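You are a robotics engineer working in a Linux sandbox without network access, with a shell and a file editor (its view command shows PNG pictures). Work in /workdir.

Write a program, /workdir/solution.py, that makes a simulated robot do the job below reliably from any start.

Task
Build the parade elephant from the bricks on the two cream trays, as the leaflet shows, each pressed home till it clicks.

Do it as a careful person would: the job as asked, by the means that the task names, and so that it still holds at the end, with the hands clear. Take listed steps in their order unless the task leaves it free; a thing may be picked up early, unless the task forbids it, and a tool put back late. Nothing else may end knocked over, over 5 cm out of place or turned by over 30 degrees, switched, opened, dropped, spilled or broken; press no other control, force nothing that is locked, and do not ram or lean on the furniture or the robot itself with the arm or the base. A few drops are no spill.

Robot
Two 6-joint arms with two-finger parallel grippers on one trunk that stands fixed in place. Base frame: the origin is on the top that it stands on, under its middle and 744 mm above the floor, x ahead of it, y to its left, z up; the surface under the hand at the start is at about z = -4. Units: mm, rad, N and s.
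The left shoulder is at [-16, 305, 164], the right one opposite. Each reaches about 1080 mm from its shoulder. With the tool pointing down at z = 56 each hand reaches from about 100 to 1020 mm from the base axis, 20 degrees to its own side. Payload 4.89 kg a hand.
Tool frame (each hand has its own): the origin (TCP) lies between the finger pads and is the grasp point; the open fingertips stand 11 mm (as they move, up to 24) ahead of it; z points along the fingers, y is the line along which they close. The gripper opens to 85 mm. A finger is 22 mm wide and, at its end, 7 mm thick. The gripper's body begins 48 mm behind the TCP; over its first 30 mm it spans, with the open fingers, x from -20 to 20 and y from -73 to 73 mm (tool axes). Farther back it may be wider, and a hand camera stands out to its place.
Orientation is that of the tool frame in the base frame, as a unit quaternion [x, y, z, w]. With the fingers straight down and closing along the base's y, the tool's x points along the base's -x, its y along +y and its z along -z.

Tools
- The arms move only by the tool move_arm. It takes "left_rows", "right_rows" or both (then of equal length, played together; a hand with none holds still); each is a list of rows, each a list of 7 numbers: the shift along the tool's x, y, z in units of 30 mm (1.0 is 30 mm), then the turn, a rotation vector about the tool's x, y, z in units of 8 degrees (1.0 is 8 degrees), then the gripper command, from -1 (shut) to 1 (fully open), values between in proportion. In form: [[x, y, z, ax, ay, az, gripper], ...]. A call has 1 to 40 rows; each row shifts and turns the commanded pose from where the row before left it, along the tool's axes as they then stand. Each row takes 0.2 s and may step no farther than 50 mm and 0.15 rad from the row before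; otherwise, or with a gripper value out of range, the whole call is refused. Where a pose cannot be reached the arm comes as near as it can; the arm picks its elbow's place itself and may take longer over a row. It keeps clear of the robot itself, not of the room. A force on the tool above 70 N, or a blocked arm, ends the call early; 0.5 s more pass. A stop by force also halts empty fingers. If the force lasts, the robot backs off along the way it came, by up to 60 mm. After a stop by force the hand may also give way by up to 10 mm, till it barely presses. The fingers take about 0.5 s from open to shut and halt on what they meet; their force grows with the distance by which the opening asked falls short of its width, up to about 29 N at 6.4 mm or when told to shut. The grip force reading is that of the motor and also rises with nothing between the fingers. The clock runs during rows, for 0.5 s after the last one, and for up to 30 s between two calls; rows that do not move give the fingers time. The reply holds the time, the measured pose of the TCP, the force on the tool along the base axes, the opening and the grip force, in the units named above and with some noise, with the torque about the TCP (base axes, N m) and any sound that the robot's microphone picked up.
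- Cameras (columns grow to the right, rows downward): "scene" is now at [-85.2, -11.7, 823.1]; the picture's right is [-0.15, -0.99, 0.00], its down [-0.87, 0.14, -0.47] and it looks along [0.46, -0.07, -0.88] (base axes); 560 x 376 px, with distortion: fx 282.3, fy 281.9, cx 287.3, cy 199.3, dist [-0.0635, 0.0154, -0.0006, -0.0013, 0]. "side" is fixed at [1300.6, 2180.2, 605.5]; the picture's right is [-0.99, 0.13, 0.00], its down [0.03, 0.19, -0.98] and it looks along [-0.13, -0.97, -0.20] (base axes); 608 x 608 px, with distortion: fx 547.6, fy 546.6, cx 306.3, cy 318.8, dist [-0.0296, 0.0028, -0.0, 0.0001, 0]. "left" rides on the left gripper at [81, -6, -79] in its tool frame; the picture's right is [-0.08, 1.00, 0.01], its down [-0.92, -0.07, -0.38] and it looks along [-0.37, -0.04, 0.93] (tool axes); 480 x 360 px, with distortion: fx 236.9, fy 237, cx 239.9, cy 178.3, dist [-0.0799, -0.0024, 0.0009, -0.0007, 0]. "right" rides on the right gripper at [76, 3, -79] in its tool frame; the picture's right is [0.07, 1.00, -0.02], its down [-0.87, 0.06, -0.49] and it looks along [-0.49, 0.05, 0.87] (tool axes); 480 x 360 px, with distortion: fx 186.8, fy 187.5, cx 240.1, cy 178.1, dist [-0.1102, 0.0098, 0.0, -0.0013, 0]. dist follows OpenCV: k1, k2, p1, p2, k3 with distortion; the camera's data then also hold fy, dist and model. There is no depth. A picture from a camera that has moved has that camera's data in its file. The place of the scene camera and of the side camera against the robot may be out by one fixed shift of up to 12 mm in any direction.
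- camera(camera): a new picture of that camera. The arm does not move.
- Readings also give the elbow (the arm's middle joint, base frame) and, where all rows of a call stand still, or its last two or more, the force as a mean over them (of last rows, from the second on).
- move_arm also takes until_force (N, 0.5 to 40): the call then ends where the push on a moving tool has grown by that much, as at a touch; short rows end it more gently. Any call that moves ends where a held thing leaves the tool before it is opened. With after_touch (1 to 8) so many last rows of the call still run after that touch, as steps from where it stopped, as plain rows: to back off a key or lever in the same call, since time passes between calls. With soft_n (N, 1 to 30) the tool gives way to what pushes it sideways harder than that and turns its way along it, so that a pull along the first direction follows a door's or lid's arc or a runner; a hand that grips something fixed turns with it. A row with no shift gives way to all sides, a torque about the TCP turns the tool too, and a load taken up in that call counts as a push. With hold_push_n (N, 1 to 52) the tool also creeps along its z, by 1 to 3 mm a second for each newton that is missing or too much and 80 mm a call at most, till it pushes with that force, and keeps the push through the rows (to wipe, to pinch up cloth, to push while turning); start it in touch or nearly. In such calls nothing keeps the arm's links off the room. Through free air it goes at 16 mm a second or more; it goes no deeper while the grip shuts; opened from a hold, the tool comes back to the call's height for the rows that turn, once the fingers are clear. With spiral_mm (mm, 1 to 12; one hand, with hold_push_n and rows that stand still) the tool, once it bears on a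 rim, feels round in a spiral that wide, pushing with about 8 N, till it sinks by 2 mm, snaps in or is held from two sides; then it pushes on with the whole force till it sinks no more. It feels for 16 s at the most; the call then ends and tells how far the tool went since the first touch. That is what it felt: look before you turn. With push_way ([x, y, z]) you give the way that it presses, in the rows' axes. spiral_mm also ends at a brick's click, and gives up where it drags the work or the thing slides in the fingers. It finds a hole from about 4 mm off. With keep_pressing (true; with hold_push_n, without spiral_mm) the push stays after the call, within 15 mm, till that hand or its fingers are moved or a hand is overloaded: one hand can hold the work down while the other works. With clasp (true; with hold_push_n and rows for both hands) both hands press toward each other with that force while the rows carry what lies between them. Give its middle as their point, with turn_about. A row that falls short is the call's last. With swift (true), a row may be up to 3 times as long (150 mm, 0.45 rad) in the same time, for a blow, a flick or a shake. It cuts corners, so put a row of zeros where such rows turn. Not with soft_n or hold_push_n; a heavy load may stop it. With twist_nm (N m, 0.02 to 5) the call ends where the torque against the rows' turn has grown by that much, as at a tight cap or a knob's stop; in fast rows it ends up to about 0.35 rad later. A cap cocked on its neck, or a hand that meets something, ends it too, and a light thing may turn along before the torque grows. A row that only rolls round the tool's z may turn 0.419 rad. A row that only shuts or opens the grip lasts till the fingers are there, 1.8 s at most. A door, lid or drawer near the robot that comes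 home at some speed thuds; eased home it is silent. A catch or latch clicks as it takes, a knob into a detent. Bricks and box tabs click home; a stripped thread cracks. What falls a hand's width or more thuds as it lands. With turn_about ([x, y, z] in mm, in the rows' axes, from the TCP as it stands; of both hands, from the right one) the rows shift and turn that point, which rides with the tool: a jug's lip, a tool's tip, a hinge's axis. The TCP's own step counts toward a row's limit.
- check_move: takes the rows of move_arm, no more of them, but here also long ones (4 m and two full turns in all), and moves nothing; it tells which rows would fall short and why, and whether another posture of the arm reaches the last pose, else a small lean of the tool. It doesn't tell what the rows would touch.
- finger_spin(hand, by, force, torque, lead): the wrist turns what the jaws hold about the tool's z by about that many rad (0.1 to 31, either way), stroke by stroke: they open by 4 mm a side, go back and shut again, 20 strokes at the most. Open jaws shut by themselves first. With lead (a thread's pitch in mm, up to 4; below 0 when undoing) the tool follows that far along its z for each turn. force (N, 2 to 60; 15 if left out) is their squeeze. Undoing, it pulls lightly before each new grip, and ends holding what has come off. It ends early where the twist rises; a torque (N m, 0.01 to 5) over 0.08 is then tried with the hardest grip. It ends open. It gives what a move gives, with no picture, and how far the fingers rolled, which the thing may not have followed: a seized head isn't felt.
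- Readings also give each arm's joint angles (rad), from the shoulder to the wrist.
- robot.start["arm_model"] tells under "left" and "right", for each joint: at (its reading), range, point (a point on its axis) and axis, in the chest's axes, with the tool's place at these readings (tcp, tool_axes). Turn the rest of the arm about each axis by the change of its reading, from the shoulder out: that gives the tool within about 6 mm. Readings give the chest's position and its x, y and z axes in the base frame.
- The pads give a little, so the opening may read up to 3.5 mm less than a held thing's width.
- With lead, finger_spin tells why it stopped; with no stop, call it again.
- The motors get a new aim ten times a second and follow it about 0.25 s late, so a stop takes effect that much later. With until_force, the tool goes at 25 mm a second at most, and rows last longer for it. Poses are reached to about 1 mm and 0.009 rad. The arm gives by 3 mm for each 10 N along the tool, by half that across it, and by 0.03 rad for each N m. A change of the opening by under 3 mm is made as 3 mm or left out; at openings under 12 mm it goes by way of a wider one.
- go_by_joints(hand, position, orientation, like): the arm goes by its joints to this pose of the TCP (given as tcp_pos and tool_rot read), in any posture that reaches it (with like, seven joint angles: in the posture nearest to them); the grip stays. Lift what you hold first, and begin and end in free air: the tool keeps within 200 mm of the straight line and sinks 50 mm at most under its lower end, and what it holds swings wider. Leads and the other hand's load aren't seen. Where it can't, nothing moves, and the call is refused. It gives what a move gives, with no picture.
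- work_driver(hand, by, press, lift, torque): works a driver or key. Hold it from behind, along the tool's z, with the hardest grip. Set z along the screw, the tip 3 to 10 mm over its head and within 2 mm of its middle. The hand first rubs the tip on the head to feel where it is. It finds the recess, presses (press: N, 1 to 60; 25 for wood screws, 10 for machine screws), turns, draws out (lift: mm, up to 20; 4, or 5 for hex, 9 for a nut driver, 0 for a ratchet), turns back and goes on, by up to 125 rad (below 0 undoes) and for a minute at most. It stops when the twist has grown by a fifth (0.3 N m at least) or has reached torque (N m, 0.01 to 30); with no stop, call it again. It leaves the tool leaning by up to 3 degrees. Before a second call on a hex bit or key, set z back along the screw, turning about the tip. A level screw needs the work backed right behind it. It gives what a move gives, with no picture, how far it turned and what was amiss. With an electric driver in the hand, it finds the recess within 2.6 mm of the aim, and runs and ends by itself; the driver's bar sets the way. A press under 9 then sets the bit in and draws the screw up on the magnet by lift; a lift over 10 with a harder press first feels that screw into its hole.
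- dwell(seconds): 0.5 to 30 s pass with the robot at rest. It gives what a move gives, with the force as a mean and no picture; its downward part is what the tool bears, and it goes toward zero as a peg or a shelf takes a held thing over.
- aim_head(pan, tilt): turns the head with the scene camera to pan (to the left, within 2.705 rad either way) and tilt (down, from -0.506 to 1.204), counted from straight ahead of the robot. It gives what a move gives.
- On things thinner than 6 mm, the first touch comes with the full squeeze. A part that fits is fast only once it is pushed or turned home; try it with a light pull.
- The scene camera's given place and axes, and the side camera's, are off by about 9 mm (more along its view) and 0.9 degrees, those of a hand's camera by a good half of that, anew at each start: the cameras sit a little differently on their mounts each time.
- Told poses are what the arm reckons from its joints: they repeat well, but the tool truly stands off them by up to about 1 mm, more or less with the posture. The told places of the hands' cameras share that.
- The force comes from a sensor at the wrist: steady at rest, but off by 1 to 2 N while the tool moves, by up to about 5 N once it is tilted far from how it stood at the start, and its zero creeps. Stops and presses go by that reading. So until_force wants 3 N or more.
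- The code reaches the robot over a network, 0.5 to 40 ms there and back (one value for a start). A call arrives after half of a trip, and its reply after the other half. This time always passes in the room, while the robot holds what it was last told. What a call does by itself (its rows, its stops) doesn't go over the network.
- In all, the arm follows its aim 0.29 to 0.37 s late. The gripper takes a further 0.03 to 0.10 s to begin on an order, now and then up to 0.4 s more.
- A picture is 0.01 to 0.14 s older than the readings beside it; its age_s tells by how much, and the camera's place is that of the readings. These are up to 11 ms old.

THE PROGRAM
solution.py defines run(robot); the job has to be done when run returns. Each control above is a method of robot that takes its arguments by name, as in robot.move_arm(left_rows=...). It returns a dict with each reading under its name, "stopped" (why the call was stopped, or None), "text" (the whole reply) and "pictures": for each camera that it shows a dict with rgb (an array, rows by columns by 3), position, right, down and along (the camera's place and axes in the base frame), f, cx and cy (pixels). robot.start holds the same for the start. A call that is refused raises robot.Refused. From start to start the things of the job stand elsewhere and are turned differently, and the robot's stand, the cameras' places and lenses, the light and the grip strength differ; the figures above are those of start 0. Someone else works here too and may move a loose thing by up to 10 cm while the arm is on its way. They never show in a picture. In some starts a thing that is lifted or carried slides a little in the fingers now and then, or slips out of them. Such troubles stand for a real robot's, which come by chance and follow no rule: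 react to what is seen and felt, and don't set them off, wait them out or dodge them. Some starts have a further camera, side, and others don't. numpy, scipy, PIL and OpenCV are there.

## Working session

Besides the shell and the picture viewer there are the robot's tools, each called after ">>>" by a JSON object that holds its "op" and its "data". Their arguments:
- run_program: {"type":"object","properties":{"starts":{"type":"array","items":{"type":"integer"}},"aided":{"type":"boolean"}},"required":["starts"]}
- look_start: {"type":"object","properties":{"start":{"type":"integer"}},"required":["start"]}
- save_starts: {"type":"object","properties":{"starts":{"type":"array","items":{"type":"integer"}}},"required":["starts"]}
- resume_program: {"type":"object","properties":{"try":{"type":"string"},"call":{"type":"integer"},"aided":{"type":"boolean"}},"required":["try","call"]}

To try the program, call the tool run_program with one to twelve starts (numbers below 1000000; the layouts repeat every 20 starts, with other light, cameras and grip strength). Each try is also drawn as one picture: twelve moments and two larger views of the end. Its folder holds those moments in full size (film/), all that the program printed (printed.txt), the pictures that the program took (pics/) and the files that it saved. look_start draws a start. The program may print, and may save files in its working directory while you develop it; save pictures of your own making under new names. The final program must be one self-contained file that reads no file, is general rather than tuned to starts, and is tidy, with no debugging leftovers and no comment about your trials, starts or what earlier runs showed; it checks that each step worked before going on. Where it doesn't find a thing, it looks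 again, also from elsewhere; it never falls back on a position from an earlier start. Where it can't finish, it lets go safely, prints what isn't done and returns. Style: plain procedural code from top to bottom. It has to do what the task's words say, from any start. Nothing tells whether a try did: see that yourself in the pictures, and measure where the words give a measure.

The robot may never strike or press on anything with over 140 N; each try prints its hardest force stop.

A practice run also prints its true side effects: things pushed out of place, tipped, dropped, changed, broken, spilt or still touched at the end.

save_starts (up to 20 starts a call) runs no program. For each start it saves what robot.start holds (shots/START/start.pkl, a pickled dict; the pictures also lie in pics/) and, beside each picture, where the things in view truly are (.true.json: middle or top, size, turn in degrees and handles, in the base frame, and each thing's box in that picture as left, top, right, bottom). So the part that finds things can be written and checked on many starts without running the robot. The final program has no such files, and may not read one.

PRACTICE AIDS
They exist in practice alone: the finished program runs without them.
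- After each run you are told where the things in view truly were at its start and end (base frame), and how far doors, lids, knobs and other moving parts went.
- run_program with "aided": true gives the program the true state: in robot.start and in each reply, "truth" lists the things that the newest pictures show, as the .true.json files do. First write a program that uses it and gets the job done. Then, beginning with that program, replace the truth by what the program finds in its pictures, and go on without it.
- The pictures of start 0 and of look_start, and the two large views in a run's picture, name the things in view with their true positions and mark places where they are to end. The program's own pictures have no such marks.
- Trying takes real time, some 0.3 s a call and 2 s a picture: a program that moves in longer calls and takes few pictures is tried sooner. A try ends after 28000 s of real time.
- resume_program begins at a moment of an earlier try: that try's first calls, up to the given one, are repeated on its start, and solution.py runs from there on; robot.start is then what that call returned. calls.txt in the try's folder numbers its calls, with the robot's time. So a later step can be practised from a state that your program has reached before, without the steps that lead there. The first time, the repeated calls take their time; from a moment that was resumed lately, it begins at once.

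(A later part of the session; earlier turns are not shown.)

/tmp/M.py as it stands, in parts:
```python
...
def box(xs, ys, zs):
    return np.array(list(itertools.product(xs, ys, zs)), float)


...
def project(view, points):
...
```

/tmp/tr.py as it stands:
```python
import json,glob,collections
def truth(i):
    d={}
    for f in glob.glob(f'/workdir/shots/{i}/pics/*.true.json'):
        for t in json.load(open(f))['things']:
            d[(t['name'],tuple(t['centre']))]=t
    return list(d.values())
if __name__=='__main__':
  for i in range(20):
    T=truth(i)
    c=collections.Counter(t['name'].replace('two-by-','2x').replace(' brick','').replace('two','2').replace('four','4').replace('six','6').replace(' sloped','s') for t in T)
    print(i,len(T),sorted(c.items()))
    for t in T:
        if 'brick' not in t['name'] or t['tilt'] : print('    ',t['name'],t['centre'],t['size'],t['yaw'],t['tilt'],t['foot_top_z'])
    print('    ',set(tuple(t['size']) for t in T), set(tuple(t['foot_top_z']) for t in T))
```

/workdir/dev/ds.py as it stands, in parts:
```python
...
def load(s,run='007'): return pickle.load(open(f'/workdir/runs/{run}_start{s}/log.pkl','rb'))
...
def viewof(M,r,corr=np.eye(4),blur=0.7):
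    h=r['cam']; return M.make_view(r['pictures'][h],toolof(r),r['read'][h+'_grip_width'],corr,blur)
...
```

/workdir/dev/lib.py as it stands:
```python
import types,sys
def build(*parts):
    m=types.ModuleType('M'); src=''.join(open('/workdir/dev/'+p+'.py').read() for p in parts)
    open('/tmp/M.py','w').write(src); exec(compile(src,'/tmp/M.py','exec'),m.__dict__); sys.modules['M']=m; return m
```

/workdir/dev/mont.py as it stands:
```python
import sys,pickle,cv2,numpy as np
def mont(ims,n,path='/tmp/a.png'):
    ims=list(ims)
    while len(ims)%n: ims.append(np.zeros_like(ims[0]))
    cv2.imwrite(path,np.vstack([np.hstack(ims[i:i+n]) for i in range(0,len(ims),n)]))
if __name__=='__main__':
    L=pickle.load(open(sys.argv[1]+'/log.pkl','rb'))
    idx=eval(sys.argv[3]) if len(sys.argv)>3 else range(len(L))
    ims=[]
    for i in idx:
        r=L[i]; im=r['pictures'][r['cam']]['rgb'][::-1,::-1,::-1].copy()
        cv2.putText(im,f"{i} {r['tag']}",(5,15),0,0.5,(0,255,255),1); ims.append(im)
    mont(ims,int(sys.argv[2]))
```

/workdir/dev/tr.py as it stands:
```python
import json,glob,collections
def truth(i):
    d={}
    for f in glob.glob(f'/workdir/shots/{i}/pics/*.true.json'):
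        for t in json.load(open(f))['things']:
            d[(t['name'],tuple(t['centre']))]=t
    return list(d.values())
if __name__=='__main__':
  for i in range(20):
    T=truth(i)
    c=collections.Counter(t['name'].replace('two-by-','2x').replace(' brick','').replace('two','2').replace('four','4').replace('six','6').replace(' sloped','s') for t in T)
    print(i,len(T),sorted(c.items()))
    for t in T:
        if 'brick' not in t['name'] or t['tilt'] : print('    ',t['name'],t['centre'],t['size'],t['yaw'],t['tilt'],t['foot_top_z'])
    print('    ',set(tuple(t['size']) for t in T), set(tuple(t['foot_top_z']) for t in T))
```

```bash
cd /workdir; grep -E "=====|PRESS|HEARD|SLIPPED|top|seen after|LOST|NOT|NO " runs/013_start4/out.txt | cut -c1-150 | head -120
```

```text
[22|82] ===== 2 grey 2x2 -3 0 0
[28|104] HEARD click
[28|104]   PRESS grey 2x2 0 1 [-0.3  -0.36  1.1   0.07 -0.29  0.3 ] 1 [ 0.5 -1.1  1.2]
[28|109]   top 0 [-0.02 -0.36  0.49 -0.14  0.09 -0.04] 4.00 1
[28|110] ===== 2 grey 2x2 1 0 0
[33|129] HEARD click
[33|129]   PRESS grey 2x2 0 0 [ 0.08 -0.39  1.6   0.25 -0.11  0.56] 1 [ 0.3 -1.4  1.3]
[33|134]   top 0 [-0.36 -0.8   0.39 -0.22 -0.05 -0.09] 8.80 2
[33|135] ===== 2 grey 2x2 4 0 0
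[35|143]   NOT TAKEN [  0.07  -0.22 -24.86  -0.08  -0.14  -0.02]
[40|163] HEARD click
[40|163]   PRESS grey 2x2 0 0 [-0.1   0.34  1.21  0.22  0.25  0.04] 1 [ 1.1 -0.2  2. ]
[40|168]   top 0 [-0.37 -0.38  0.33  0.11  0.03 -0.04] 8.80 1
[40|169] ===== 3 grey 2x2 -3 0 1
[49|202] HEARD click
[49|202]   PRESS grey 2x2 0 2 [-0.65 -0.2   1.2   0.13 -0.34  0.95] 1 [ 0.3 -0.7  1.7]
[49|207]   top 0 [ 0.04 -0.58  0.19 -0.18  0.31  0.13] 8.80 3
[49|208] ===== 3 grey 2x2 1 0 1
[54|229] HEARD click
[54|229]   PRESS grey 2x2 0 0 [ 0.25 -0.15  1.2   0.12 -0.69  0.41] 1 [0.8 0.4 1.4]
[54|234]   top 0 [-0.2   0.6   0.23  0.06  0.25 -0.19] 8.80 2
[54|235] ===== 3 grey 2x2 4 0 1
[59|256] HEARD click
[59|256]   PRESS grey 2x2 0 0 [-0.49 -0.08  1.12 -0.03  0.32  0.12] 1 [ 0.3 -0.1  1.5]
[59|261]   top 0 [ 0.21 -0.63  0.29 -0.16  0.2  -0.31] 8.80 4
[59|262] ===== 4 grey 2x2 4 0 2
[74|317] HEARD click
[74|317]   PRESS grey 2x2 0 0 [ 0.23 -0.27  1.1   0.06 -0.2   0.6 ] 1 [ 1.  -0.3  1.3]
[74|322]   top 0 [-0.32  0.24  0.13 -0.07  0.34 -0.18] 8.80 3
[74|323] ===== 4 grey 2x6 -1 0 2
[79|342] HEARD click
[79|342]   PRESS grey 2x6 0 0 [-0.04 -0.33  0.89  0.14  0.04 -0.13] 1 [0.8 0.3 1.4]
[79|347]   top -32 [-0.38  0.38 -0.07  0.09  0.14  0.02] 8.80 4
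[79|350]   top 32 [-0.62  0.55  0.23  0.09  0.14  0.02] 8.80 4
[79|351] ===== 5 red 2x4 -1 0 3
[84|370] HEARD click
[84|370]   PRESS red 2x4 0 0 [-0.47 -0.52  1.08 -0.   -0.07  0.18] 1 [0.7 0.7 1. ]
[84|375]   top 0 [-0.36 -0.65  0.13 -0.1   0.06  0.06] 8.80 5
[84|376] ===== 6 grey 2x4 3 0 3
[89|397] HEARD click
[89|397]   PRESS grey 2x4 0 0 [ 0.1  -0.64  0.89 -0.19  0.04 -0.21] 1 [-0.2 -0.6  1.6]
[89|402]   top -24 [ 0.57 -0.2   0.49 -0.22 -0.05 -0.14] 8.80 5
[89|405]   top 16 [-0.35 -0.32  0.49 -0.22 -0.05 -0.14] 8.80 5
[89|406] ===== 6 grey slope -3 0 3
[93|421]   SLIPPED [-12.71  -0.04  13.6   -0.01  -2.79  -0.44] 0.69
[94|425]   PRESS grey slope 0 0 [-0.1   0.23  4.34 -0.27  0.23  0.09] 0 [-1.2 -0.6  1.8]
[95|426]   SLIPPED [ 16.6   -0.03 -22.53  -0.06   2.88   0.75] 0.84
[95|426]   seen after [-15.83   0.46  27.82  -0.23   3.11  -0.67]
[96|430]   PRESS grey slope 0 1 [ 1.51  0.35  4.31 -0.18 -0.34 -0.62] 0 [-0.6 -0.5  1.3]
[97|431]   seen after [ 1.58  0.57  4.3  -0.18 -0.32 -0.44]
[98|435]   PRESS grey slope 0 2 [ 1.49 -0.04  4.3   0.29 -0.17 -0.77] 0 [ 0.  -0.3  1.2]
[99|436]   seen after [ 1.74 -0.27  4.3   0.29 -0.13 -1.77]
[100|440]   PRESS grey slope 0 3 [ 1.6  -0.18  4.2   0.1  -0.06 -0.49] 0 [-0.6 -0.9  0.9]
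[101|441]   seen after [ 1.62 -0.14  4.2   0.12 -0.03 -0.3 ]
[102|445]   PRESS grey slope 0 4 [ 1.62  0.32  4.31 -0.14 -0.56  0.32] 0 [-1.2 -0.6  1.2]
[103|446]   seen after [ 1.73  0.25  4.31 -0.13 -0.78 -0.15]
[104|450]   PRESS grey slope 0 5 [ 1.22 -0.44  4.3   0.1  -0.72 -0.21] 0 [-0.6 -0.8  1.3]
[105|451]   seen after [ 1.43 -0.42  4.3   0.11 -1.03 -0.28]
[106|455]   PRESS grey slope 0 6 [ 0.05 -0.04  4.3  -0.14  0.21  1.11] 0 [-0.5 -0.8  1.8]
[107|456]   seen after [ 0.32  0.03  4.28 -0.14  0.19  1.66]
[108|460]   PRESS grey slope 0 7 [ 0.18  0.38  4.28 -0.26 -0.11  1.7 ] 0 [-0.6 -0.9  1. ]
[109|461]   SLIPPED [-4.14  0.05  4.94 -0.04 -0.65  1.19] 0.79
[109|461]   seen after [ 4.27  0.52 -0.78 -0.24 -0.76  0.51]
[109|466]   top -6 [-0.38  0.44 -3.71  0.2   0.16  0.14] 9.60 5
[109|467] ===== 7 pink slope 2 -1 4
[117|495] HEARD click
[117|495]   PRESS pink slope 1 1 [-0.09  0.36  1.2  -0.26 -0.45  0.46] 1 [-0.7 -0.6  1.2]
[117|500]   top -6 [-1.04  0.7   0.29  0.03  0.25 -0.33] 8.80 6
[117|501] ===== 7 pink slope 2 1 4
[127|562] HEARD click
[127|562]   PRESS pink slope 0 2 [ 0.56 -0.49  1.1  -0.1  -0.12 -0.04] 1 [1.  0.  1.6]
[127|567]   top -6 [ 0.04  0.7   0.23  0.   -0.   -0.05] 8.80 6
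[127|568] ===== 8 yellow 2x2 -1 0 4
[134|593]   PRESS yellow 2x2 0 2 [-0.48  0.25  1.31  0.33 -0.45 -0.08] 0 [0.8 0.6 1.1]
[135|594]   seen after [-0.87  0.15  1.32  0.35 -0.19  0.31]
[135|599] HEARD click
[135|599]   top 0 [ 0.5  -0.35  0.03  0.09  0.14  0.01] 8.80 7
[135|600] ===== 8 grey slope 4 0 4
[139|617]   SLIPPED [  0.8   -0.2   -4.59   0.1  -19.73   0.08] 0.65
[140|621]   PRESS grey slope 0 0 [ 0.73 -0.29  4.08 -0.23 -0.09  0.1 ] 0 [ 0.5 -0.3  0.9]
[141|622]   SLIPPED [ 4.32  2.84 -2.45 -0.06 11.56 -0.25] 0.76
[141|622]   seen after [ 1.15  1.98  8.11 -0.49 11.47 -0.69]
[145|635]   PRESS grey slope 0 4 [-0.31  0.38  4.25  0.1  -1.31 -0.16] 0 [-0.4 -1.4  0.8]
[146|636]   seen after [-0.12  0.87  4.21  0.15 -2.13 -0.24]
```

View /workdir/runs/013_start4/film.png

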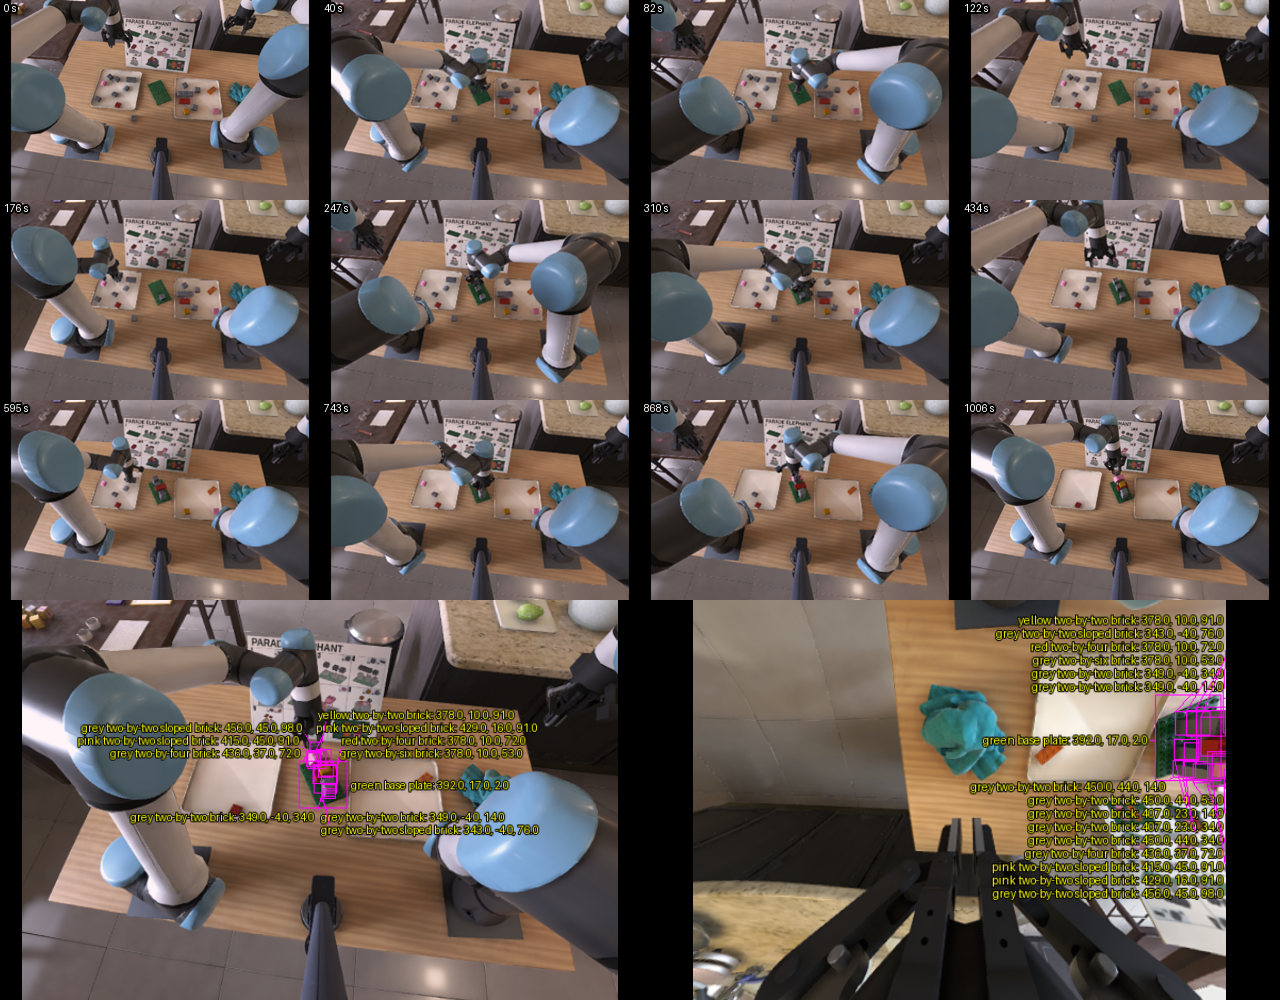

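```bash
cd /workdir && grep -E "^\[(9[0-5]|13[6-9]|140|35|11[0-4])\|" runs/013_start4/out.txt | cut -c1-130; rm -f /tmp/a.png; python3 dev/mont.py runs/013_start4 2 "[91,92,137,138]"
```

```text
[35|143]   pre [ 0.04 -0.38  0.   -0.    0.    1.5 ] 0.01
[35|143]   NOT TAKEN [  0.07  -0.22 -24.86  -0.08  -0.14  -0.02]
[90|409] inspect grey slope [392.26 238.9   61.34] 0.85
[90|409]   beside grey slope [346.06 301.3  -23.44] 0.87
[90|410] grasp (0, 0, 6.5, 5, 0, 0, np.float64(24.1)) True
[91|412]   pre [ 0.32 -0.83 -0.   -0.   -0.   -0.37] 0.82
[91|415]   gripped 31.60 [ 0.37 -0.36  0.   -0.    0.    0.16]
[92|419]   held [-1.02 -0.99 -0.01 -0.06 -0.33  0.12] 0.75
[92|419]      slip [ 0.7  -1.06 -2.7  -0.06 -0.97  0.12] 0.75
[92|419]   plate [-0.02 -0.86 -0.2 ] 0.84
[93|421]   held [-0.52 -0.44 -0.    0.01 -0.76 -0.12] 0.48
[93|421]      slip [-12.71  -0.04  13.6   -0.01  -2.79  -0.44] 0.69
[93|421]   SLIPPED [-12.71  -0.04  13.6   -0.01  -2.79  -0.44] 0.69
[93|421]   plate [ 0.21 -0.24  0.03] 0.82
[93|422]   above [-0.35  0.49  8.53 -0.01  0.3   0.33]
[93|423]   touch [-0.44  0.5   8.51  0.01  0.41  0.33] 0 [-0.7 -0.6  0.9]
[94|424]   held [-0.51  0.53  0.   -0.03  0.39  0.7 ] 0.44
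[94|424]   miss 0.69 [-0.47  0.51  4.3   0.01  0.41  0.33]
[94|425]   PRESS grey slope 0 0 [-0.1   0.23  4.34 -0.27  0.23  0.09] 0 [-1.2 -0.6  1.8]
[95|426]   held [-0.17  0.44 -0.   -0.02  0.42  0.9 ] 0.47
[95|426]      slip [ 16.6   -0.03 -22.53  -0.06   2.88   0.75] 0.84
[95|426]   SLIPPED [ 16.6   -0.03 -22.53  -0.06   2.88   0.75] 0.84
[95|426]   plate [ 7.35  0.48 -0.71] 0.82
[95|426]   seen after [-15.83   0.46  27.82  -0.23   3.11  -0.67]
[95|427]   above [-0.87  0.16  9.06 -0.05  0.03 -0.45]
[95|428]   touch [ 0.18  0.19  9.25  0.04 -0.11 -0.31] 0 [-0.3 -0.4  1.4]
[110|470] inspect pink slope [420.99 391.2   76.94] 0.91
[110|471] grasp (0, 0, 6.5, 5, 0, 0, np.float64(19.9)) True
[111|473]   pre [ 0.1  -0.33  0.   -0.   -0.    0.99] 0.83
[111|476]   gripped 32.00 [ 0.11  0.06  0.1  -0.02 -0.16  0.17]
[112|480]   held [-0.01 -0.26 -0.01  0.1   0.68 -0.19] 0.91
[112|480]      slip [ 1.08 -0.27 -1.89  0.1   0.05 -0.15] 0.91
[112|480]   plate [ 6.86  0.76 -1.12] 0.82
[113|483] seek plate [391.04  27.13  -3.41  -0.    -0.    22.88] 0.82
[114|486]   held [ 0.34 -0.39 -0.    0.04  0.26  0.23] 0.92
[114|486]      slip [ 0.78 -0.36 -0.8   0.03 -0.17  0.2 ] 0.91
[114|486]   plate [ 0.42  1.71 -0.04] 0.81
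[136|605] inspect grey slope [345.71 300.3  -25.37] 0.84
[136|605]   beside red plate [275.08 271.98  70.74] 0.90
[136|606] grasp (0, 0, 6.5, 5, 0, 0, np.float64(25.0)) True
[137|608]   pre [ 0.47 -0.76  0.   -0.   -0.   -0.54] 0.80
[137|611]   gripped 32.00 [-0.89  0.42  0.7   0.03  0.11  0.03]
[138|615]   held [-0.96 -0.01 -0.01  0.06 -1.37  2.47] 0.83
[138|615]      slip [-0.56  0.11 -0.74  0.06 -3.35  1.96] 0.82
[138|615]   plate [-0.72  0.71 -0.86] 0.81
[139|617]   held [ 0.17 -0.34  0.01  0.02 -1.08  0.99] 0.58
[139|617]      slip [  0.8   -0.2   -4.59   0.1  -19.73   0.08] 0.65
[139|617]   SLIPPED [  0.8   -0.2   -4.59   0.1  -19.73   0.08] 0.65
[139|617]   plate [-0.18 -0.27  0.11] 0.78
[139|618]   above [ 1.3  -0.09  9.55 -0.19  0.02  0.2 ]
[139|619]   touch [ 1.38 -0.02  9.56 -0.19  0.14  0.09] 0 [ 0.4 -0.6  0.7]
[140|620]   held [-0.22  0.01 -0.   -0.    0.32  1.11] 0.02
[140|620]   miss 1.38 [ 1.37 -0.04  4.3  -0.19  0.14  0.09]
[140|621]   PRESS grey slope 0 0 [ 0.73 -0.29  4.08 -0.23 -0.09  0.1 ] 0 [ 0.5 -0.3  0.9]
```

View /tmp/a.png

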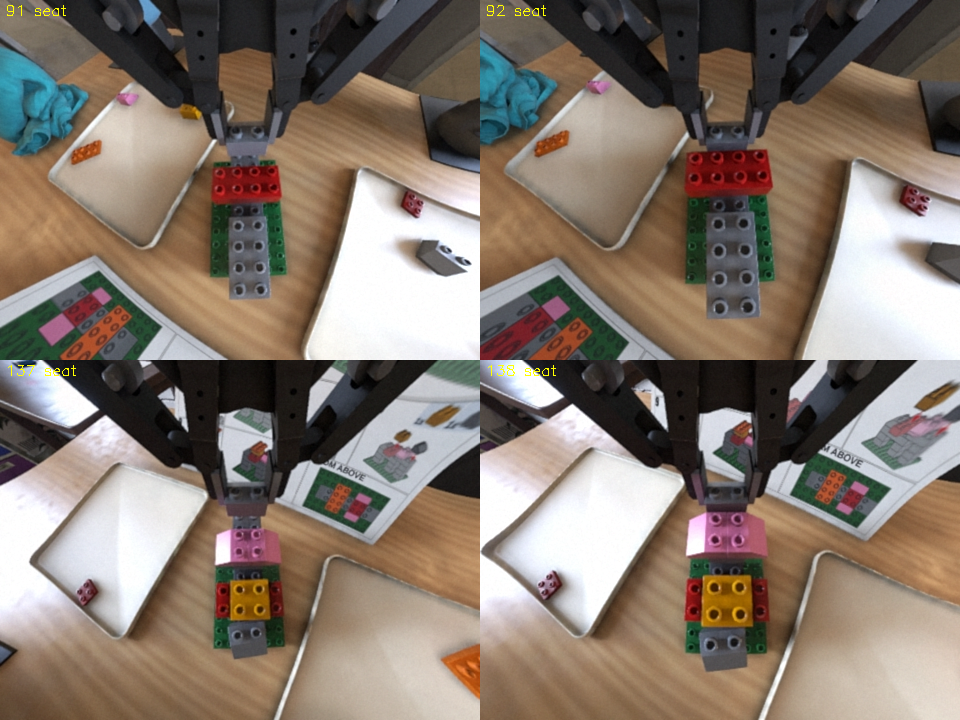

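```bash
cd /workdir && grep -E "^\[(3[3-7])\|" runs/013_start4/out.txt | cut -c1-130; awk '/===== 4/,0' runs/013_start0/out.txt | cut -c1-420 | head -50; awk '/===== 4 grey 2x2/,/grasp/' runs/013_start4/out.txt | cut -c1-420;  awk '/===== 7 pink slope 2 1/,/grasp/' runs/013_start4/out.txt | cut -c1-420; grep SURVEY runs/013_start4/out.txt; rm -f /tmp/a.png; python3 dev/mont.py runs/013_start4 2 "[33,34,35,36]"
```

```text
[33|128]   held [ 0.32 -0.04  0.   -0.03 -0.   -0.24] 0.70
[33|128]   plate [-0.36  0.07 -0.2 ] 0.81
[33|128]   miss 0.21 [-0.12  0.05  4.3  -0.04  0.19  0.43]
[33|129] HEARD click
[33|129]   PRESS grey 2x2 0 0 [ 0.08 -0.39  1.6   0.25 -0.11  0.56] 1 [ 0.3 -1.4  1.3]
[33|134]   top 0 [-0.36 -0.8   0.39 -0.22 -0.05 -0.09] 8.80 2
[33|135] ===== 2 grey 2x2 4 0 0
[34|140]   beside grey 2x6 [ 371.36 -123.05   93.13] 0.35
[34|140] inspect grey 2x2 [ 429.44 -131.08   32.61] 0.84
[34|141] grasp (0, 0, 6.5, 5, 0, 0, np.float64(16.3)) True
[35|143]   pre [ 0.04 -0.38  0.   -0.    0.    1.5 ] 0.01
[35|143]   NOT TAKEN [  0.07  -0.22 -24.86  -0.08  -0.14  -0.02]
[36|147] inspect grey 2x2 [ 400.51 -208.76   86.17] 0.87
[36|147]   beside grey slope [ 429.45 -126.6    34.64] 0.82
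[36|148] grasp (270, 0, 6.5, 5, 0, 0, np.float64(5.8)) True
[37|150]   pre [ 0.24 -0.26 -0.   -0.    0.   -0.04] 0.87
[37|153]   gripped 31.60 [-0.25  0.57  0.14 -0.23 -0.11 -0.16]
[65|389] ===== 4 grey 2x2 4 0 2
[66|394] inspect grey 2x2 [42.7  73.27 -5.  ] 0.82
[66|398] grasp (90, 0, 6.5, 5, 0, 0, np.float64(50.0)) True
[67|400]   pre [ 1.23 -1.04  0.    0.    0.   -1.46] 0.07
[67|400]   NOT TAKEN [ -0.42   0.14 -24.25   0.16  -0.01   0.1 ]
[68|405] inspect grey 2x2 [42.34 73.07 -4.89] 0.76
[68|409] grasp (90, 0, 6.5, 5, 0, 0, np.float64(50.0)) True
[69|411]   pre [ 0.04 -0.03  0.   -0.    0.   -0.  ] 0.08
[69|411]   NOT TAKEN [ -0.6    0.29 -24.75  -0.    -0.     0.06]
[70|416] inspect grey 2x2 [42.65 73.45 -5.32] 0.76
[70|420] grasp (90, 0, 6.5, 5, 0, 0, np.float64(50.0)) True
[71|422]   pre [-0.71  0.19  0.    0.   -0.    4.72] 0.07
[71|422]   NOT TAKEN [ -0.12   0.36 -24.65  -0.16   0.01  -0.05]
[72|427] inspect grey 2x2 [42.6  73.4  -5.38] 0.79
[72|431] grasp (90, 0, 6.5, 5, 0, 0, np.float64(50.0)) True
[73|433]   pre [ 0.23 -0.78  0.    0.    0.    1.34] 0.06
[73|433]   NOT TAKEN [  0.22   0.18 -24.95   0.16  -0.01   0.05]
[74|438] inspect grey 2x2 [42.38 73.21 -5.33] 0.73
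[74|442] grasp (90, 0, 6.5, 5, 0, 0, np.float64(50.0)) True
[75|444]   pre [-0.72 -0.15  0.    0.   -0.   -0.16] 0.05
[75|444]   NOT TAKEN [ -0.07   0.19 -24.85  -0.08  -0.08  -0.06]
[76|449] inspect grey 2x2 [42.42 73.24 -5.43] 0.76
[76|453] grasp (90, 0, 6.5, 5, 0, 0, np.float64(50.0)) True
[77|455]   pre [ 1.24 -0.27  0.   -0.    0.   -0.51] 0.06
[77|455]   NOT TAKEN [ -0.33   0.25 -24.65   0.08  -0.08   0.16]
[78|460] inspect grey 2x2 [42.61 73.3  -5.28] 0.79
[78|464] grasp (90, 0, 6.5, 5, 0, 0, np.float64(50.0)) True
[79|466]   pre [-0.61  0.53  0.    0.    0.    3.77] 0.08
[79|466]   NOT TAKEN [ -0.97  -0.71 -24.45  -0.01  -0.16  -0.09]
[80|471] inspect grey 2x2 [42.43 73.27 -5.14] 0.84
[80|475] grasp (90, 0, 6.5, 5, 0, 0, np.float64(50.0)) True
[81|477]   pre [ 0.36 -0.75  0.    0.    0.   -3.43] 0.07
[81|477]   NOT TAKEN [ -0.93   0.01 -24.95  -0.07   0.25   0.13]
[82|482] inspect grey 2x2 [42.63 73.18 -5.25] 0.79
[82|486] grasp (90, 0, 6.5, 5, 0, 0, np.float64(50.0)) True
[83|488]   pre [-0.31 -0.76  0.   -0.   -0.    1.27] 0.07
[83|488]   NOT TAKEN [ -1.13  -0.07 -25.05   0.01   0.16   0.02]
[84|493] inspect grey 2x2 [42.51 73.23 -5.5 ] 0.81
[84|497] grasp (90, 0, 6.5, 5, 0, 0, np.float64(50.0)) True
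[85|499]   pre [-0.15 -0.11  0.    0.   -0.    1.02] 0.03
[85|499]   NOT TAKEN [ -1.03   0.41 -25.25  -0.08   0.08  -0.23]
[86|504] inspect grey 2x2 [42.65 73.04 -4.9 ] 0.72
[86|508] grasp (90, 0, 6.5, 5, 0, 0, np.float64(50.0)) True
[87|510]   pre [-0.16 -0.72  0.    0.   -0.    1.3 ] 0.06
[87|510]   NOT TAKEN [ -1.15   0.15 -24.55  -0.25  -0.07   0.04]
[88|515] inspect grey 2x2 [42.43 73.31 -4.89] 0.82
[88|519] grasp (90, 0, 6.5, 5, 0, 0, np.float64(50.0)) True
[89|521]   pre [ 0.48  0.27  0.   -0.    0.    0.99] 0.04
[89|521]   NOT TAKEN [ -0.48   0.17 -25.05  -0.01  -0.16  -0.11]
[90|526] inspect grey 2x2 [42.43 73.27 -5.15] 0.78
[59|262] ===== 4 grey 2x2 4 0 2
[69|296] SURVEY [('grey 2x6', [366.0, -126.0]), ('grey 2x4', [456.0, 212.0]), ('orange plate', [406.0, -302.0]), ('red 2x4', [318.0, -126.0]), ('grey 2x2', [454.0, -146.0]), ('grey 2x2', [392.0, 238.0]), ('grey 2x2', [344.0, 302.0]), ('pink slope', [262.0, -310.0]), ('pink slope', [422.0, 392.0]), ('red plate', [276.0, 270.0]), ('yellow 2x2', [252.0, -138.0])]
[70|301] inspect grey 2x2 [ 454.18 -148.75   31.82] 0.86
[70|302] grasp (0, 0, 6.5, 5, 0, 0, np.float64(3.7)) True
[117|501] ===== 7 pink slope 2 1 4
[118|506] inspect pink slope [ 261.81 -308.95 -176.73] 0.88
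[118|523] grasp (180, 0, 6.5, 5, 15, 0, np.float64(3.6)) False
[22|82] SURVEY [('grey 2x6', [366.0, -128.0]), ('grey 2x4', [456.0, 212.0]), ('orange plate', [406.0, -302.0]), ('red 2x4', [318.0, -126.0]), ('grey 2x2', [280.0, -182.0]), ('grey 2x2', [402.0, -206.0]), ('grey 2x2', [306.0, 406.0]), ('grey 2x2', [472.0, 356.0]), ('grey 2x2', [428.0, -128.0]), ('grey 2x2', [458.0, 310.0]), ('grey 2x2', [392.0, 238.0]), ('grey 2x2', [194.0, 162.0]), ('grey 2x2', [344.0, 302.0]), ('pink slope', [262.0, -310.0]), ('pink slope', [424.0, 392.0]), ('red plate', [276.0, 270.0]), ('yellow 2x2', [252.0, -138.0])]
[69|296] SURVEY [('grey 2x6', [366.0, -126.0]), ('grey 2x4', [456.0, 212.0]), ('orange plate', [406.0, -302.0]), ('red 2x4', [318.0, -126.0]), ('grey 2x2', [454.0, -146.0]), ('grey 2x2', [392.0, 238.0]), ('grey 2x2', [344.0, 302.0]), ('pink slope', [262.0, -310.0]), ('pink slope', [422.0, 392.0]), ('red plate', [276.0, 270.0]), ('yellow 2x2', [252.0, -138.0])]
```

View /tmp/a.png

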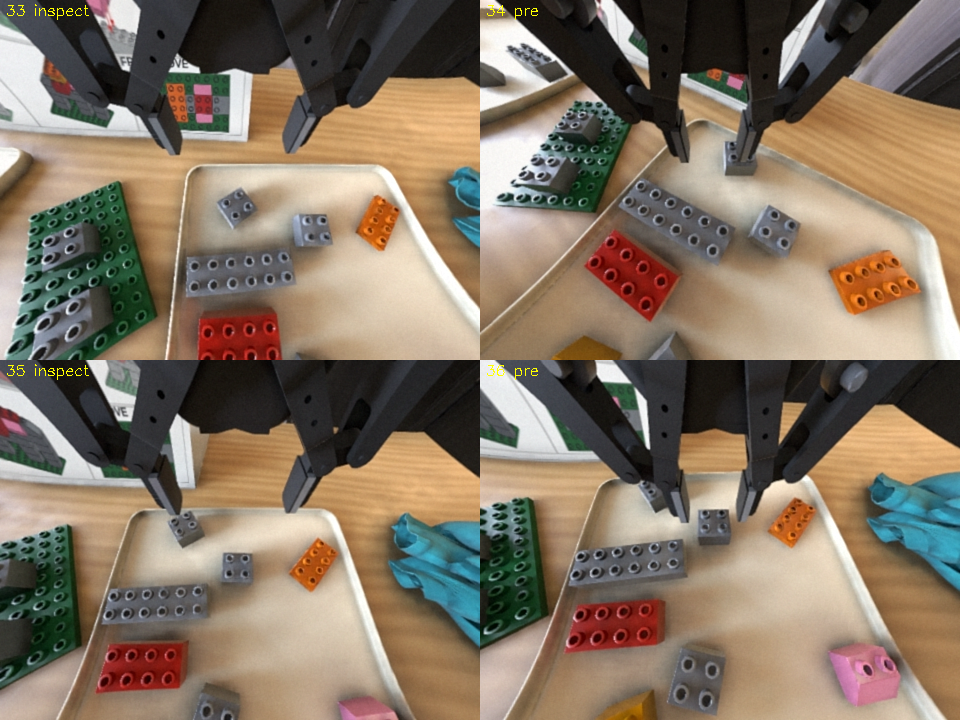

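```bash
cd /workdir && rm -f /tmp/a.png; python3 dev/mont.py runs/013_start0 2 "[65,66]"; grep -E "=====|PRESS|HEARD|SLIPPED|top|seen after|LOST|touch|miss" runs/013_start0/out.txt | cut -c1-150 | head -90
```

```text
[22|82] ===== 2 grey 2x2 -3 0 0
[26|99]   touch [-0.14  0.12  3.65 -0.22  0.16  0.09] 0 [0.1 0.  2. ]
[27|100]   miss 0.33 [-0.15 -0.27  4.26 -0.23 -0.26 -0.14]
[27|101] HEARD click
[27|101]   PRESS grey 2x2 0 0 [ 0.82 -0.46  0.75 -0.   -0.23 -0.26] 1 [0.3 0.  2.2]
[27|106]   top 0 [-0.13 -0.46  0.04 -0.01 -0.11  0.07] 3.60 1
[27|107] ===== 2 grey 2x2 1 0 0
[31|126]   touch [ 0.28 -0.25  3.7  -0.13  0.02  0.16] 0 [0.  0.3 0. ]
[32|127]   miss 0.23 [ 0.2  -0.01  4.3  -0.18 -0.36  0.17]
[32|128] HEARD click
[32|128]   PRESS grey 2x2 0 0 [ 0.36  0.1   0.9  -0.15 -0.7   0.17] 1 [0.2 0.1 0.1]
[32|133]   top 0 [-0.69  0.33  0.24  0.02  0.23  0.  ] 4.10 1
[32|134] ===== 2 grey 2x2 4 0 0
[36|153]   touch [-0.42 -0.42  6.87 -0.2   0.16 -0.23] 0 [0.5 0.2 1.2]
[37|154]   miss 0.99 [ 0.94 -0.31  4.32 -0.2   0.47 -0.03]
[37|156]   touch [ 0.24  0.1   3.21  0.43 -0.04 -0.03] 0 [ 0.3 -0.1  1. ]
[38|157]   miss 0.76 [-0.73 -0.13  4.29  0.44 -0.27  0.11]
[38|159]   touch [-0.36 -0.52  4.5  -0.06  0.14  0.12] 0 [0.  0.2 1.1]
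[39|160]   miss 0.73 [-0.69 -0.16  4.3  -0.05  0.14 -0.12]
[39|161] HEARD click
[39|161]   PRESS grey 2x2 0 2 [-0.43 -0.42  0.9  -0.05  0.14 -0.12] 1 [0.1 0.6 2.3]
[39|166]   top 0 [-0.03 -0.62  0.04 -0.02 -0.23 -0.17] 9.20 2
[39|167] ===== 3 grey 2x2 -3 0 1
[42|180]   SLIPPED [-0.56  0.01  4.07 -0.05  0.86  0.71] 0.83
[43|184]   touch [-0.26  0.12  3.45  0.01  0.4   0.23] 0 [0.3 0.  1. ]
[44|185]   miss 0.42 [-0.39 -0.07  4.28  0.06  0.66  0.16]
[44|186] HEARD click
[44|186]   PRESS grey 2x2 0 0 [ 0.25 -0.37  1.08  0.1   0.21  0.16] 1 [-0.6 -0.4  2.1]
[44|191]   top 0 [-0.67 -0.6   0.24 -0.23  0.02  0.04] 8.30 3
[44|192] ===== 3 grey 2x2 1 0 1
[52|310]   touch [-0.42 -0.3   4.35 -0.04 -0.04 -0.2 ] 0 [-0.7  0.2  1.4]
[53|311]   miss 0.52 [-0.32 -0.32  4.31 -0.05 -0.36 -0.36]
[53|312] HEARD click
[53|312]   PRESS grey 2x2 0 0 [ 0.06 -0.21  0.1   0.15 -0.11 -0.12] 1 [-0.3  0.2  2.8]
[53|317]   top 0 [ 0.14 -0.35  0.24 -0.    0.   -0.01] 3.60 4
[53|318] ===== 3 grey 2x2 4 0 1
[61|372]   touch [0.84 0.   4.7  0.03 0.17 0.1 ] 0 [-0.3  0.5  0.1]
[62|373]   miss 0.86 [0.77 0.31 4.3  0.01 0.38 0.15]
[62|375]   touch [-0.53  0.17  3.01 -0.05 -0.2   0.04] 0 [ 0.2 -0.3 -0.3]
[63|376]   miss 0.93 [-0.91  0.09  4.29 -0.04 -0.39 -0.09]
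[63|378]   touch [ 0.26  0.45  4.39 -0.1   0.18 -0.09] 0 [-0.2  0.2 -0.2]
[64|379]   miss 0.96 [-0.93  0.2   4.29 -0.03  0.14 -0.02]
[64|381]   touch [-0.03  0.28  4.49 -0.03  0.14 -0.02] 0 [-0.2  0.1 -0.4]
[65|382]   miss 0.83 [-0.78  0.14  4.29 -0.    0.17  0.22]
[65|383] HEARD click
[65|383]   PRESS grey 2x2 0 3 [-0.74 -0.06  0.89 -0.    0.17  0.33] 1 [-0.1  0.   0.5]
[65|388]   top 0 [-0.11  0.55  0.24  0.14  0.22  0.04] 8.30 2
[65|389] ===== 4 grey 2x2 4 0 2
```

View /tmp/a.png

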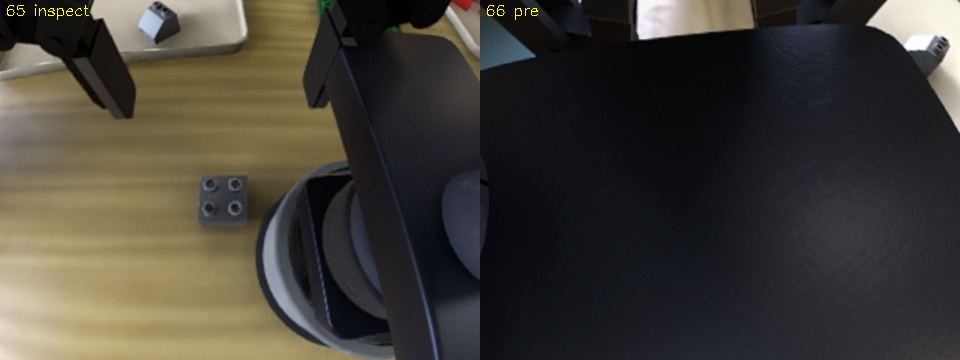

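```bash
cd /workdir && rm -f /tmp/a.png; ls runs/013_start0/film runs/013_start0/pics | head -30; python3 -c "
from PIL import Image
a=Image.open('start0/pics/000_side.png').crop((330,230,608,400)).resize((1112,680),Image.LANCZOS)
b=Image.open('start0/pics/000_scene.png').crop((100,200,400,376)).resize((900,528),Image.LANCZOS)
c=Image.new('RGB',(1112,1208));c.paste(a,(0,0));c.paste(b,(0,680));c.save('/tmp/a.png')"
```

```text
runs/013_start0/film:
00_0s.png
01_35s.png
02_63s.png
03_101s.png
04_132s.png
05_192s.png
06_239s.png
07_338s.png
08_420s.png
09_583s.png
10_689s.png
11_796s.png

runs/013_start0/pics:
000_left.json
000_left.png
000_right.json
000_right.png
000_scene.json
000_scene.png
000_side.json
000_side.png
008_left.json
008_left.png
012_left.json
012_left.png
016_left.json
016_left.png
020_left.json
```

View /tmp/a.png

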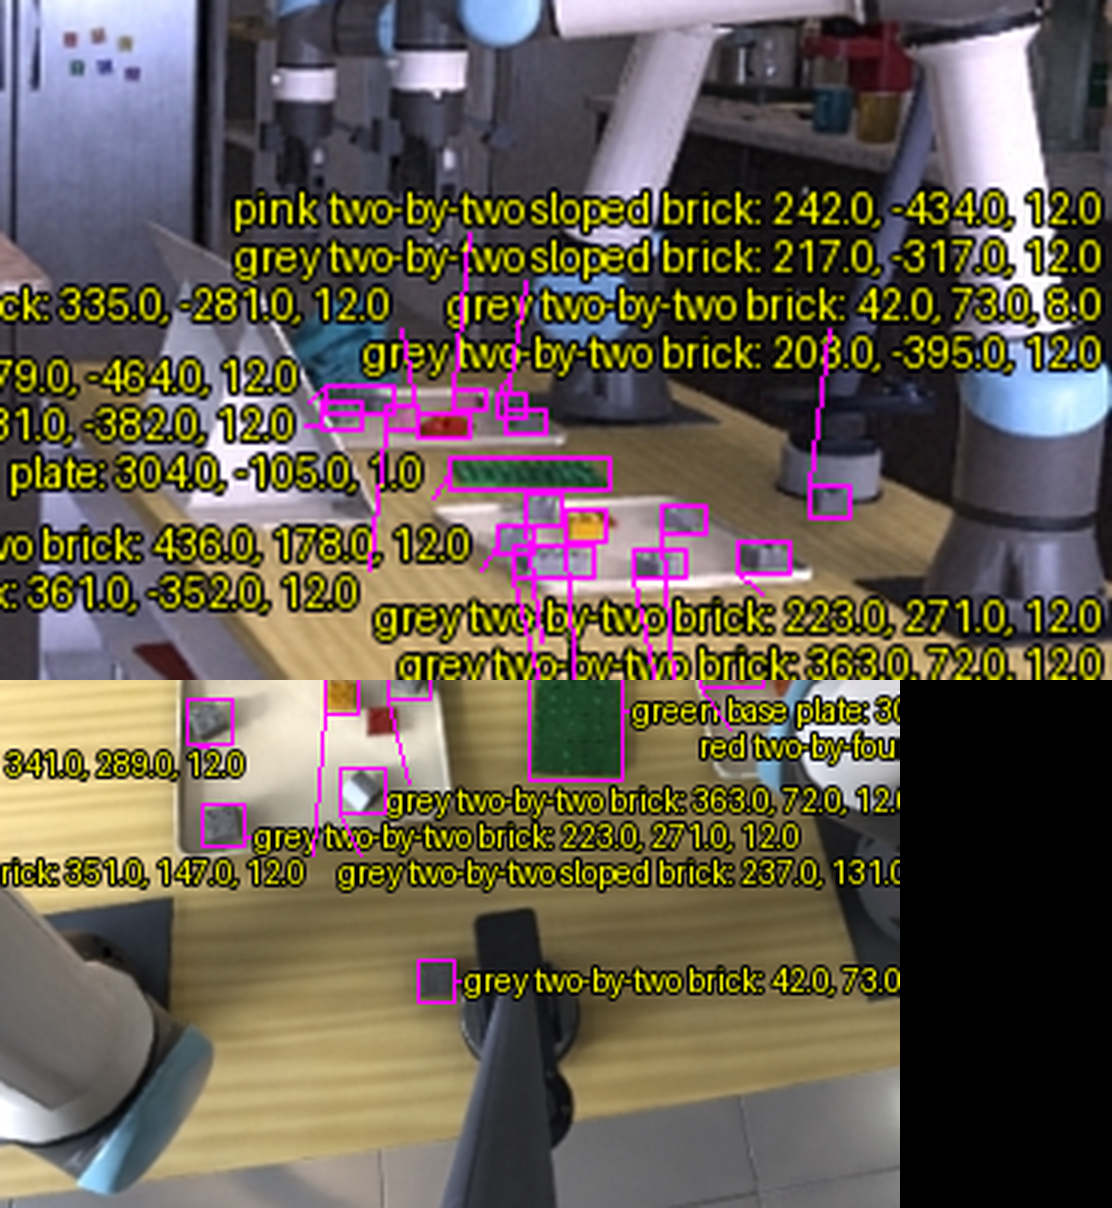

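```bash
cd /workdir && cat dev/ds.py; python3 - <<'EOF'
import sys; sys.path.insert(0,'dev')
from tr import truth
for i in range(20):
    T=truth(i)
    zs=[t for t in T if 'brick' in t['name']]
    zmax=max(t['centre'][2] for t in zs)
    print(i,[(t['name'][:15],t['centre'][:2],t['yaw']) for t in zs if t['centre'][2]<zmax-2], [ (t['centre'][:2],t['yaw']) for t in T if 'base' in t['name']], len(zs))
EOF
```

```text
import pickle,numpy as np,cv2,time
from scipy.spatial.transform import Rotation
np.set_printoptions(precision=2,suppress=True,linewidth=200)
STARTS=(0,1,2,4,6,7,9,13,15,17,18,19)
def load(s,run='007'): return pickle.load(open(f'/workdir/runs/{run}_start{s}/log.pkl','rb'))
def toolof(r):
    h=r['cam']; T=np.eye(4); T[:3,3]=r['read'][h+'_tcp_pos']; T[:3,:3]=Rotation.from_quat(r['read'][h+'_tool_rot']).as_matrix(); return T
def viewof(M,r,corr=np.eye(4),blur=0.7):
    h=r['cam']; return M.make_view(r['pictures'][h],toolof(r),r['read'][h+'_grip_width'],corr,blur)
def show(a,k=3): return cv2.resize(np.clip(a,0,255).astype('uint8')[::-1,::-1,::-1],None,fx=k,fy=k,interpolation=cv2.INTER_NEAREST)
def pad(a,h,w):
    o=np.zeros((h,w,3),'uint8'); a=a[:h,:w]; o[:a.shape[0],:a.shape[1]]=a; return o
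def kindof(t):
    n=t['name']; return 'base' if 'base' in n else n.split()[0]+' '+('slope' if 'slop' in n else '2x6' if 'six' in n else '2x4' if 'four' in n else '2x2')
0 [('grey two-by-two', [42.0, 73.0], -4.0)] [([304.0, -105.0], -11.0)] 15
1 [('grey two-by-two', [150.0, 198.0], 54.0)] [([320.0, -35.0], 154.0)] 15
2 [('grey two-by-two', [231.0, 250.0], 153.0)] [([422.0, -17.0], -31.0)] 15
3 [('grey two-by-two', [199.0, 113.0], -110.0)] [([383.0, -132.0], 178.0)] 15
4 [('grey two-by-two', [197.0, 162.0], -87.0)] [([380.0, 28.0], 27.0)] 15
5 [('grey two-by-two', [101.0, 111.0], -137.0)] [([332.0, -112.0], 105.0)] 15
6 [('grey two-by-two', [79.0, 250.0], 162.0)] [([283.0, -33.0], 172.0)] 15
7 [('grey two-by-two', [109.0, 173.0], 47.0)] [([230.0, -61.0], 5.0)] 15
8 [('grey two-by-two', [196.0, 156.0], 146.0)] [([438.0, -3.0], -73.0)] 15
9 [('grey two-by-two', [132.0, 206.0], -95.0)] [([257.0, -2.0], 35.0)] 15
10 [('grey two-by-two', [153.0, 115.0], -135.0)] [([391.0, -33.0], -164.0)] 15
11 [('grey two-by-two', [160.0, 201.0], -75.0)] [([303.0, -45.0], -168.0)] 15
12 [] [([320.0, 84.0], -81.0)] 15
13 [('grey two-by-two', [89.0, 197.0], -50.0)] [([344.0, -1.0], -69.0)] 15
14 [] [([390.0, -33.0], -122.0)] 15
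15 [('grey two-by-two', [155.0, 121.0], -113.0)] [([386.0, -71.0], -46.0)] 15
16 [('grey two-by-two', [96.0, 105.0], -134.0)] [([280.0, -58.0], -55.0)] 15
17 [('grey two-by-two', [51.0, 168.0], -6.0)] [([281.0, 21.0], -104.0)] 15
18 [('grey two-by-two', [54.0, 166.0], 24.0)] [([270.0, -9.0], 139.0)] 15
19 [('grey two-by-two', [100.0, 104.0], 50.0)] [([285.0, -109.0], 78.0)] 15
```

```bash
cd /workdir && rm -f /tmp/a.png; python3 - <<'EOF'
import sys; sys.path.insert(0,'/workdir/dev')
import lib; M=lib.build('p1_model','p2_find')
from M import *
from ds import *
from mont import mont
L=pickle.load(open('runs/013_start0/log.pkl','rb'))
O=[]
B=box((-110,80),(-25,25),(95,110))
for i in [65,13,18,66]:
    r=L[i]; v=viewof(M,r,r['corr'],r['blur'])
    im=np.clip(255*(v['rgb']/255)**0.6,0,255).astype(np.uint8).copy()
    for a,b in itertools.combinations(B,2):
        if (a!=b).sum()==1:
            p=project(v,np.linspace(a,b,30)); cv2.polylines(im,[p.astype(np.int32)],False,(255,0,0),1)
    t=np.linspace(0,6.3,60)
    for z in (0,50): cv2.polylines(im,[project(v,np.c_[52*np.cos(t),52*np.sin(t),0*t+z]).astype(np.int32)],False,(0,255,0),1)
    print(i,v['pose'][:3,3]); O.append(im)
mont(O,2)
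EOF
```

```text
65 [ -7.33  69.4  162.39]
13 [ 175.28 -166.3   351.59]
18 [171.4  180.03 352.16]
66 [ 36.74  -7.49 131.3 ]
```

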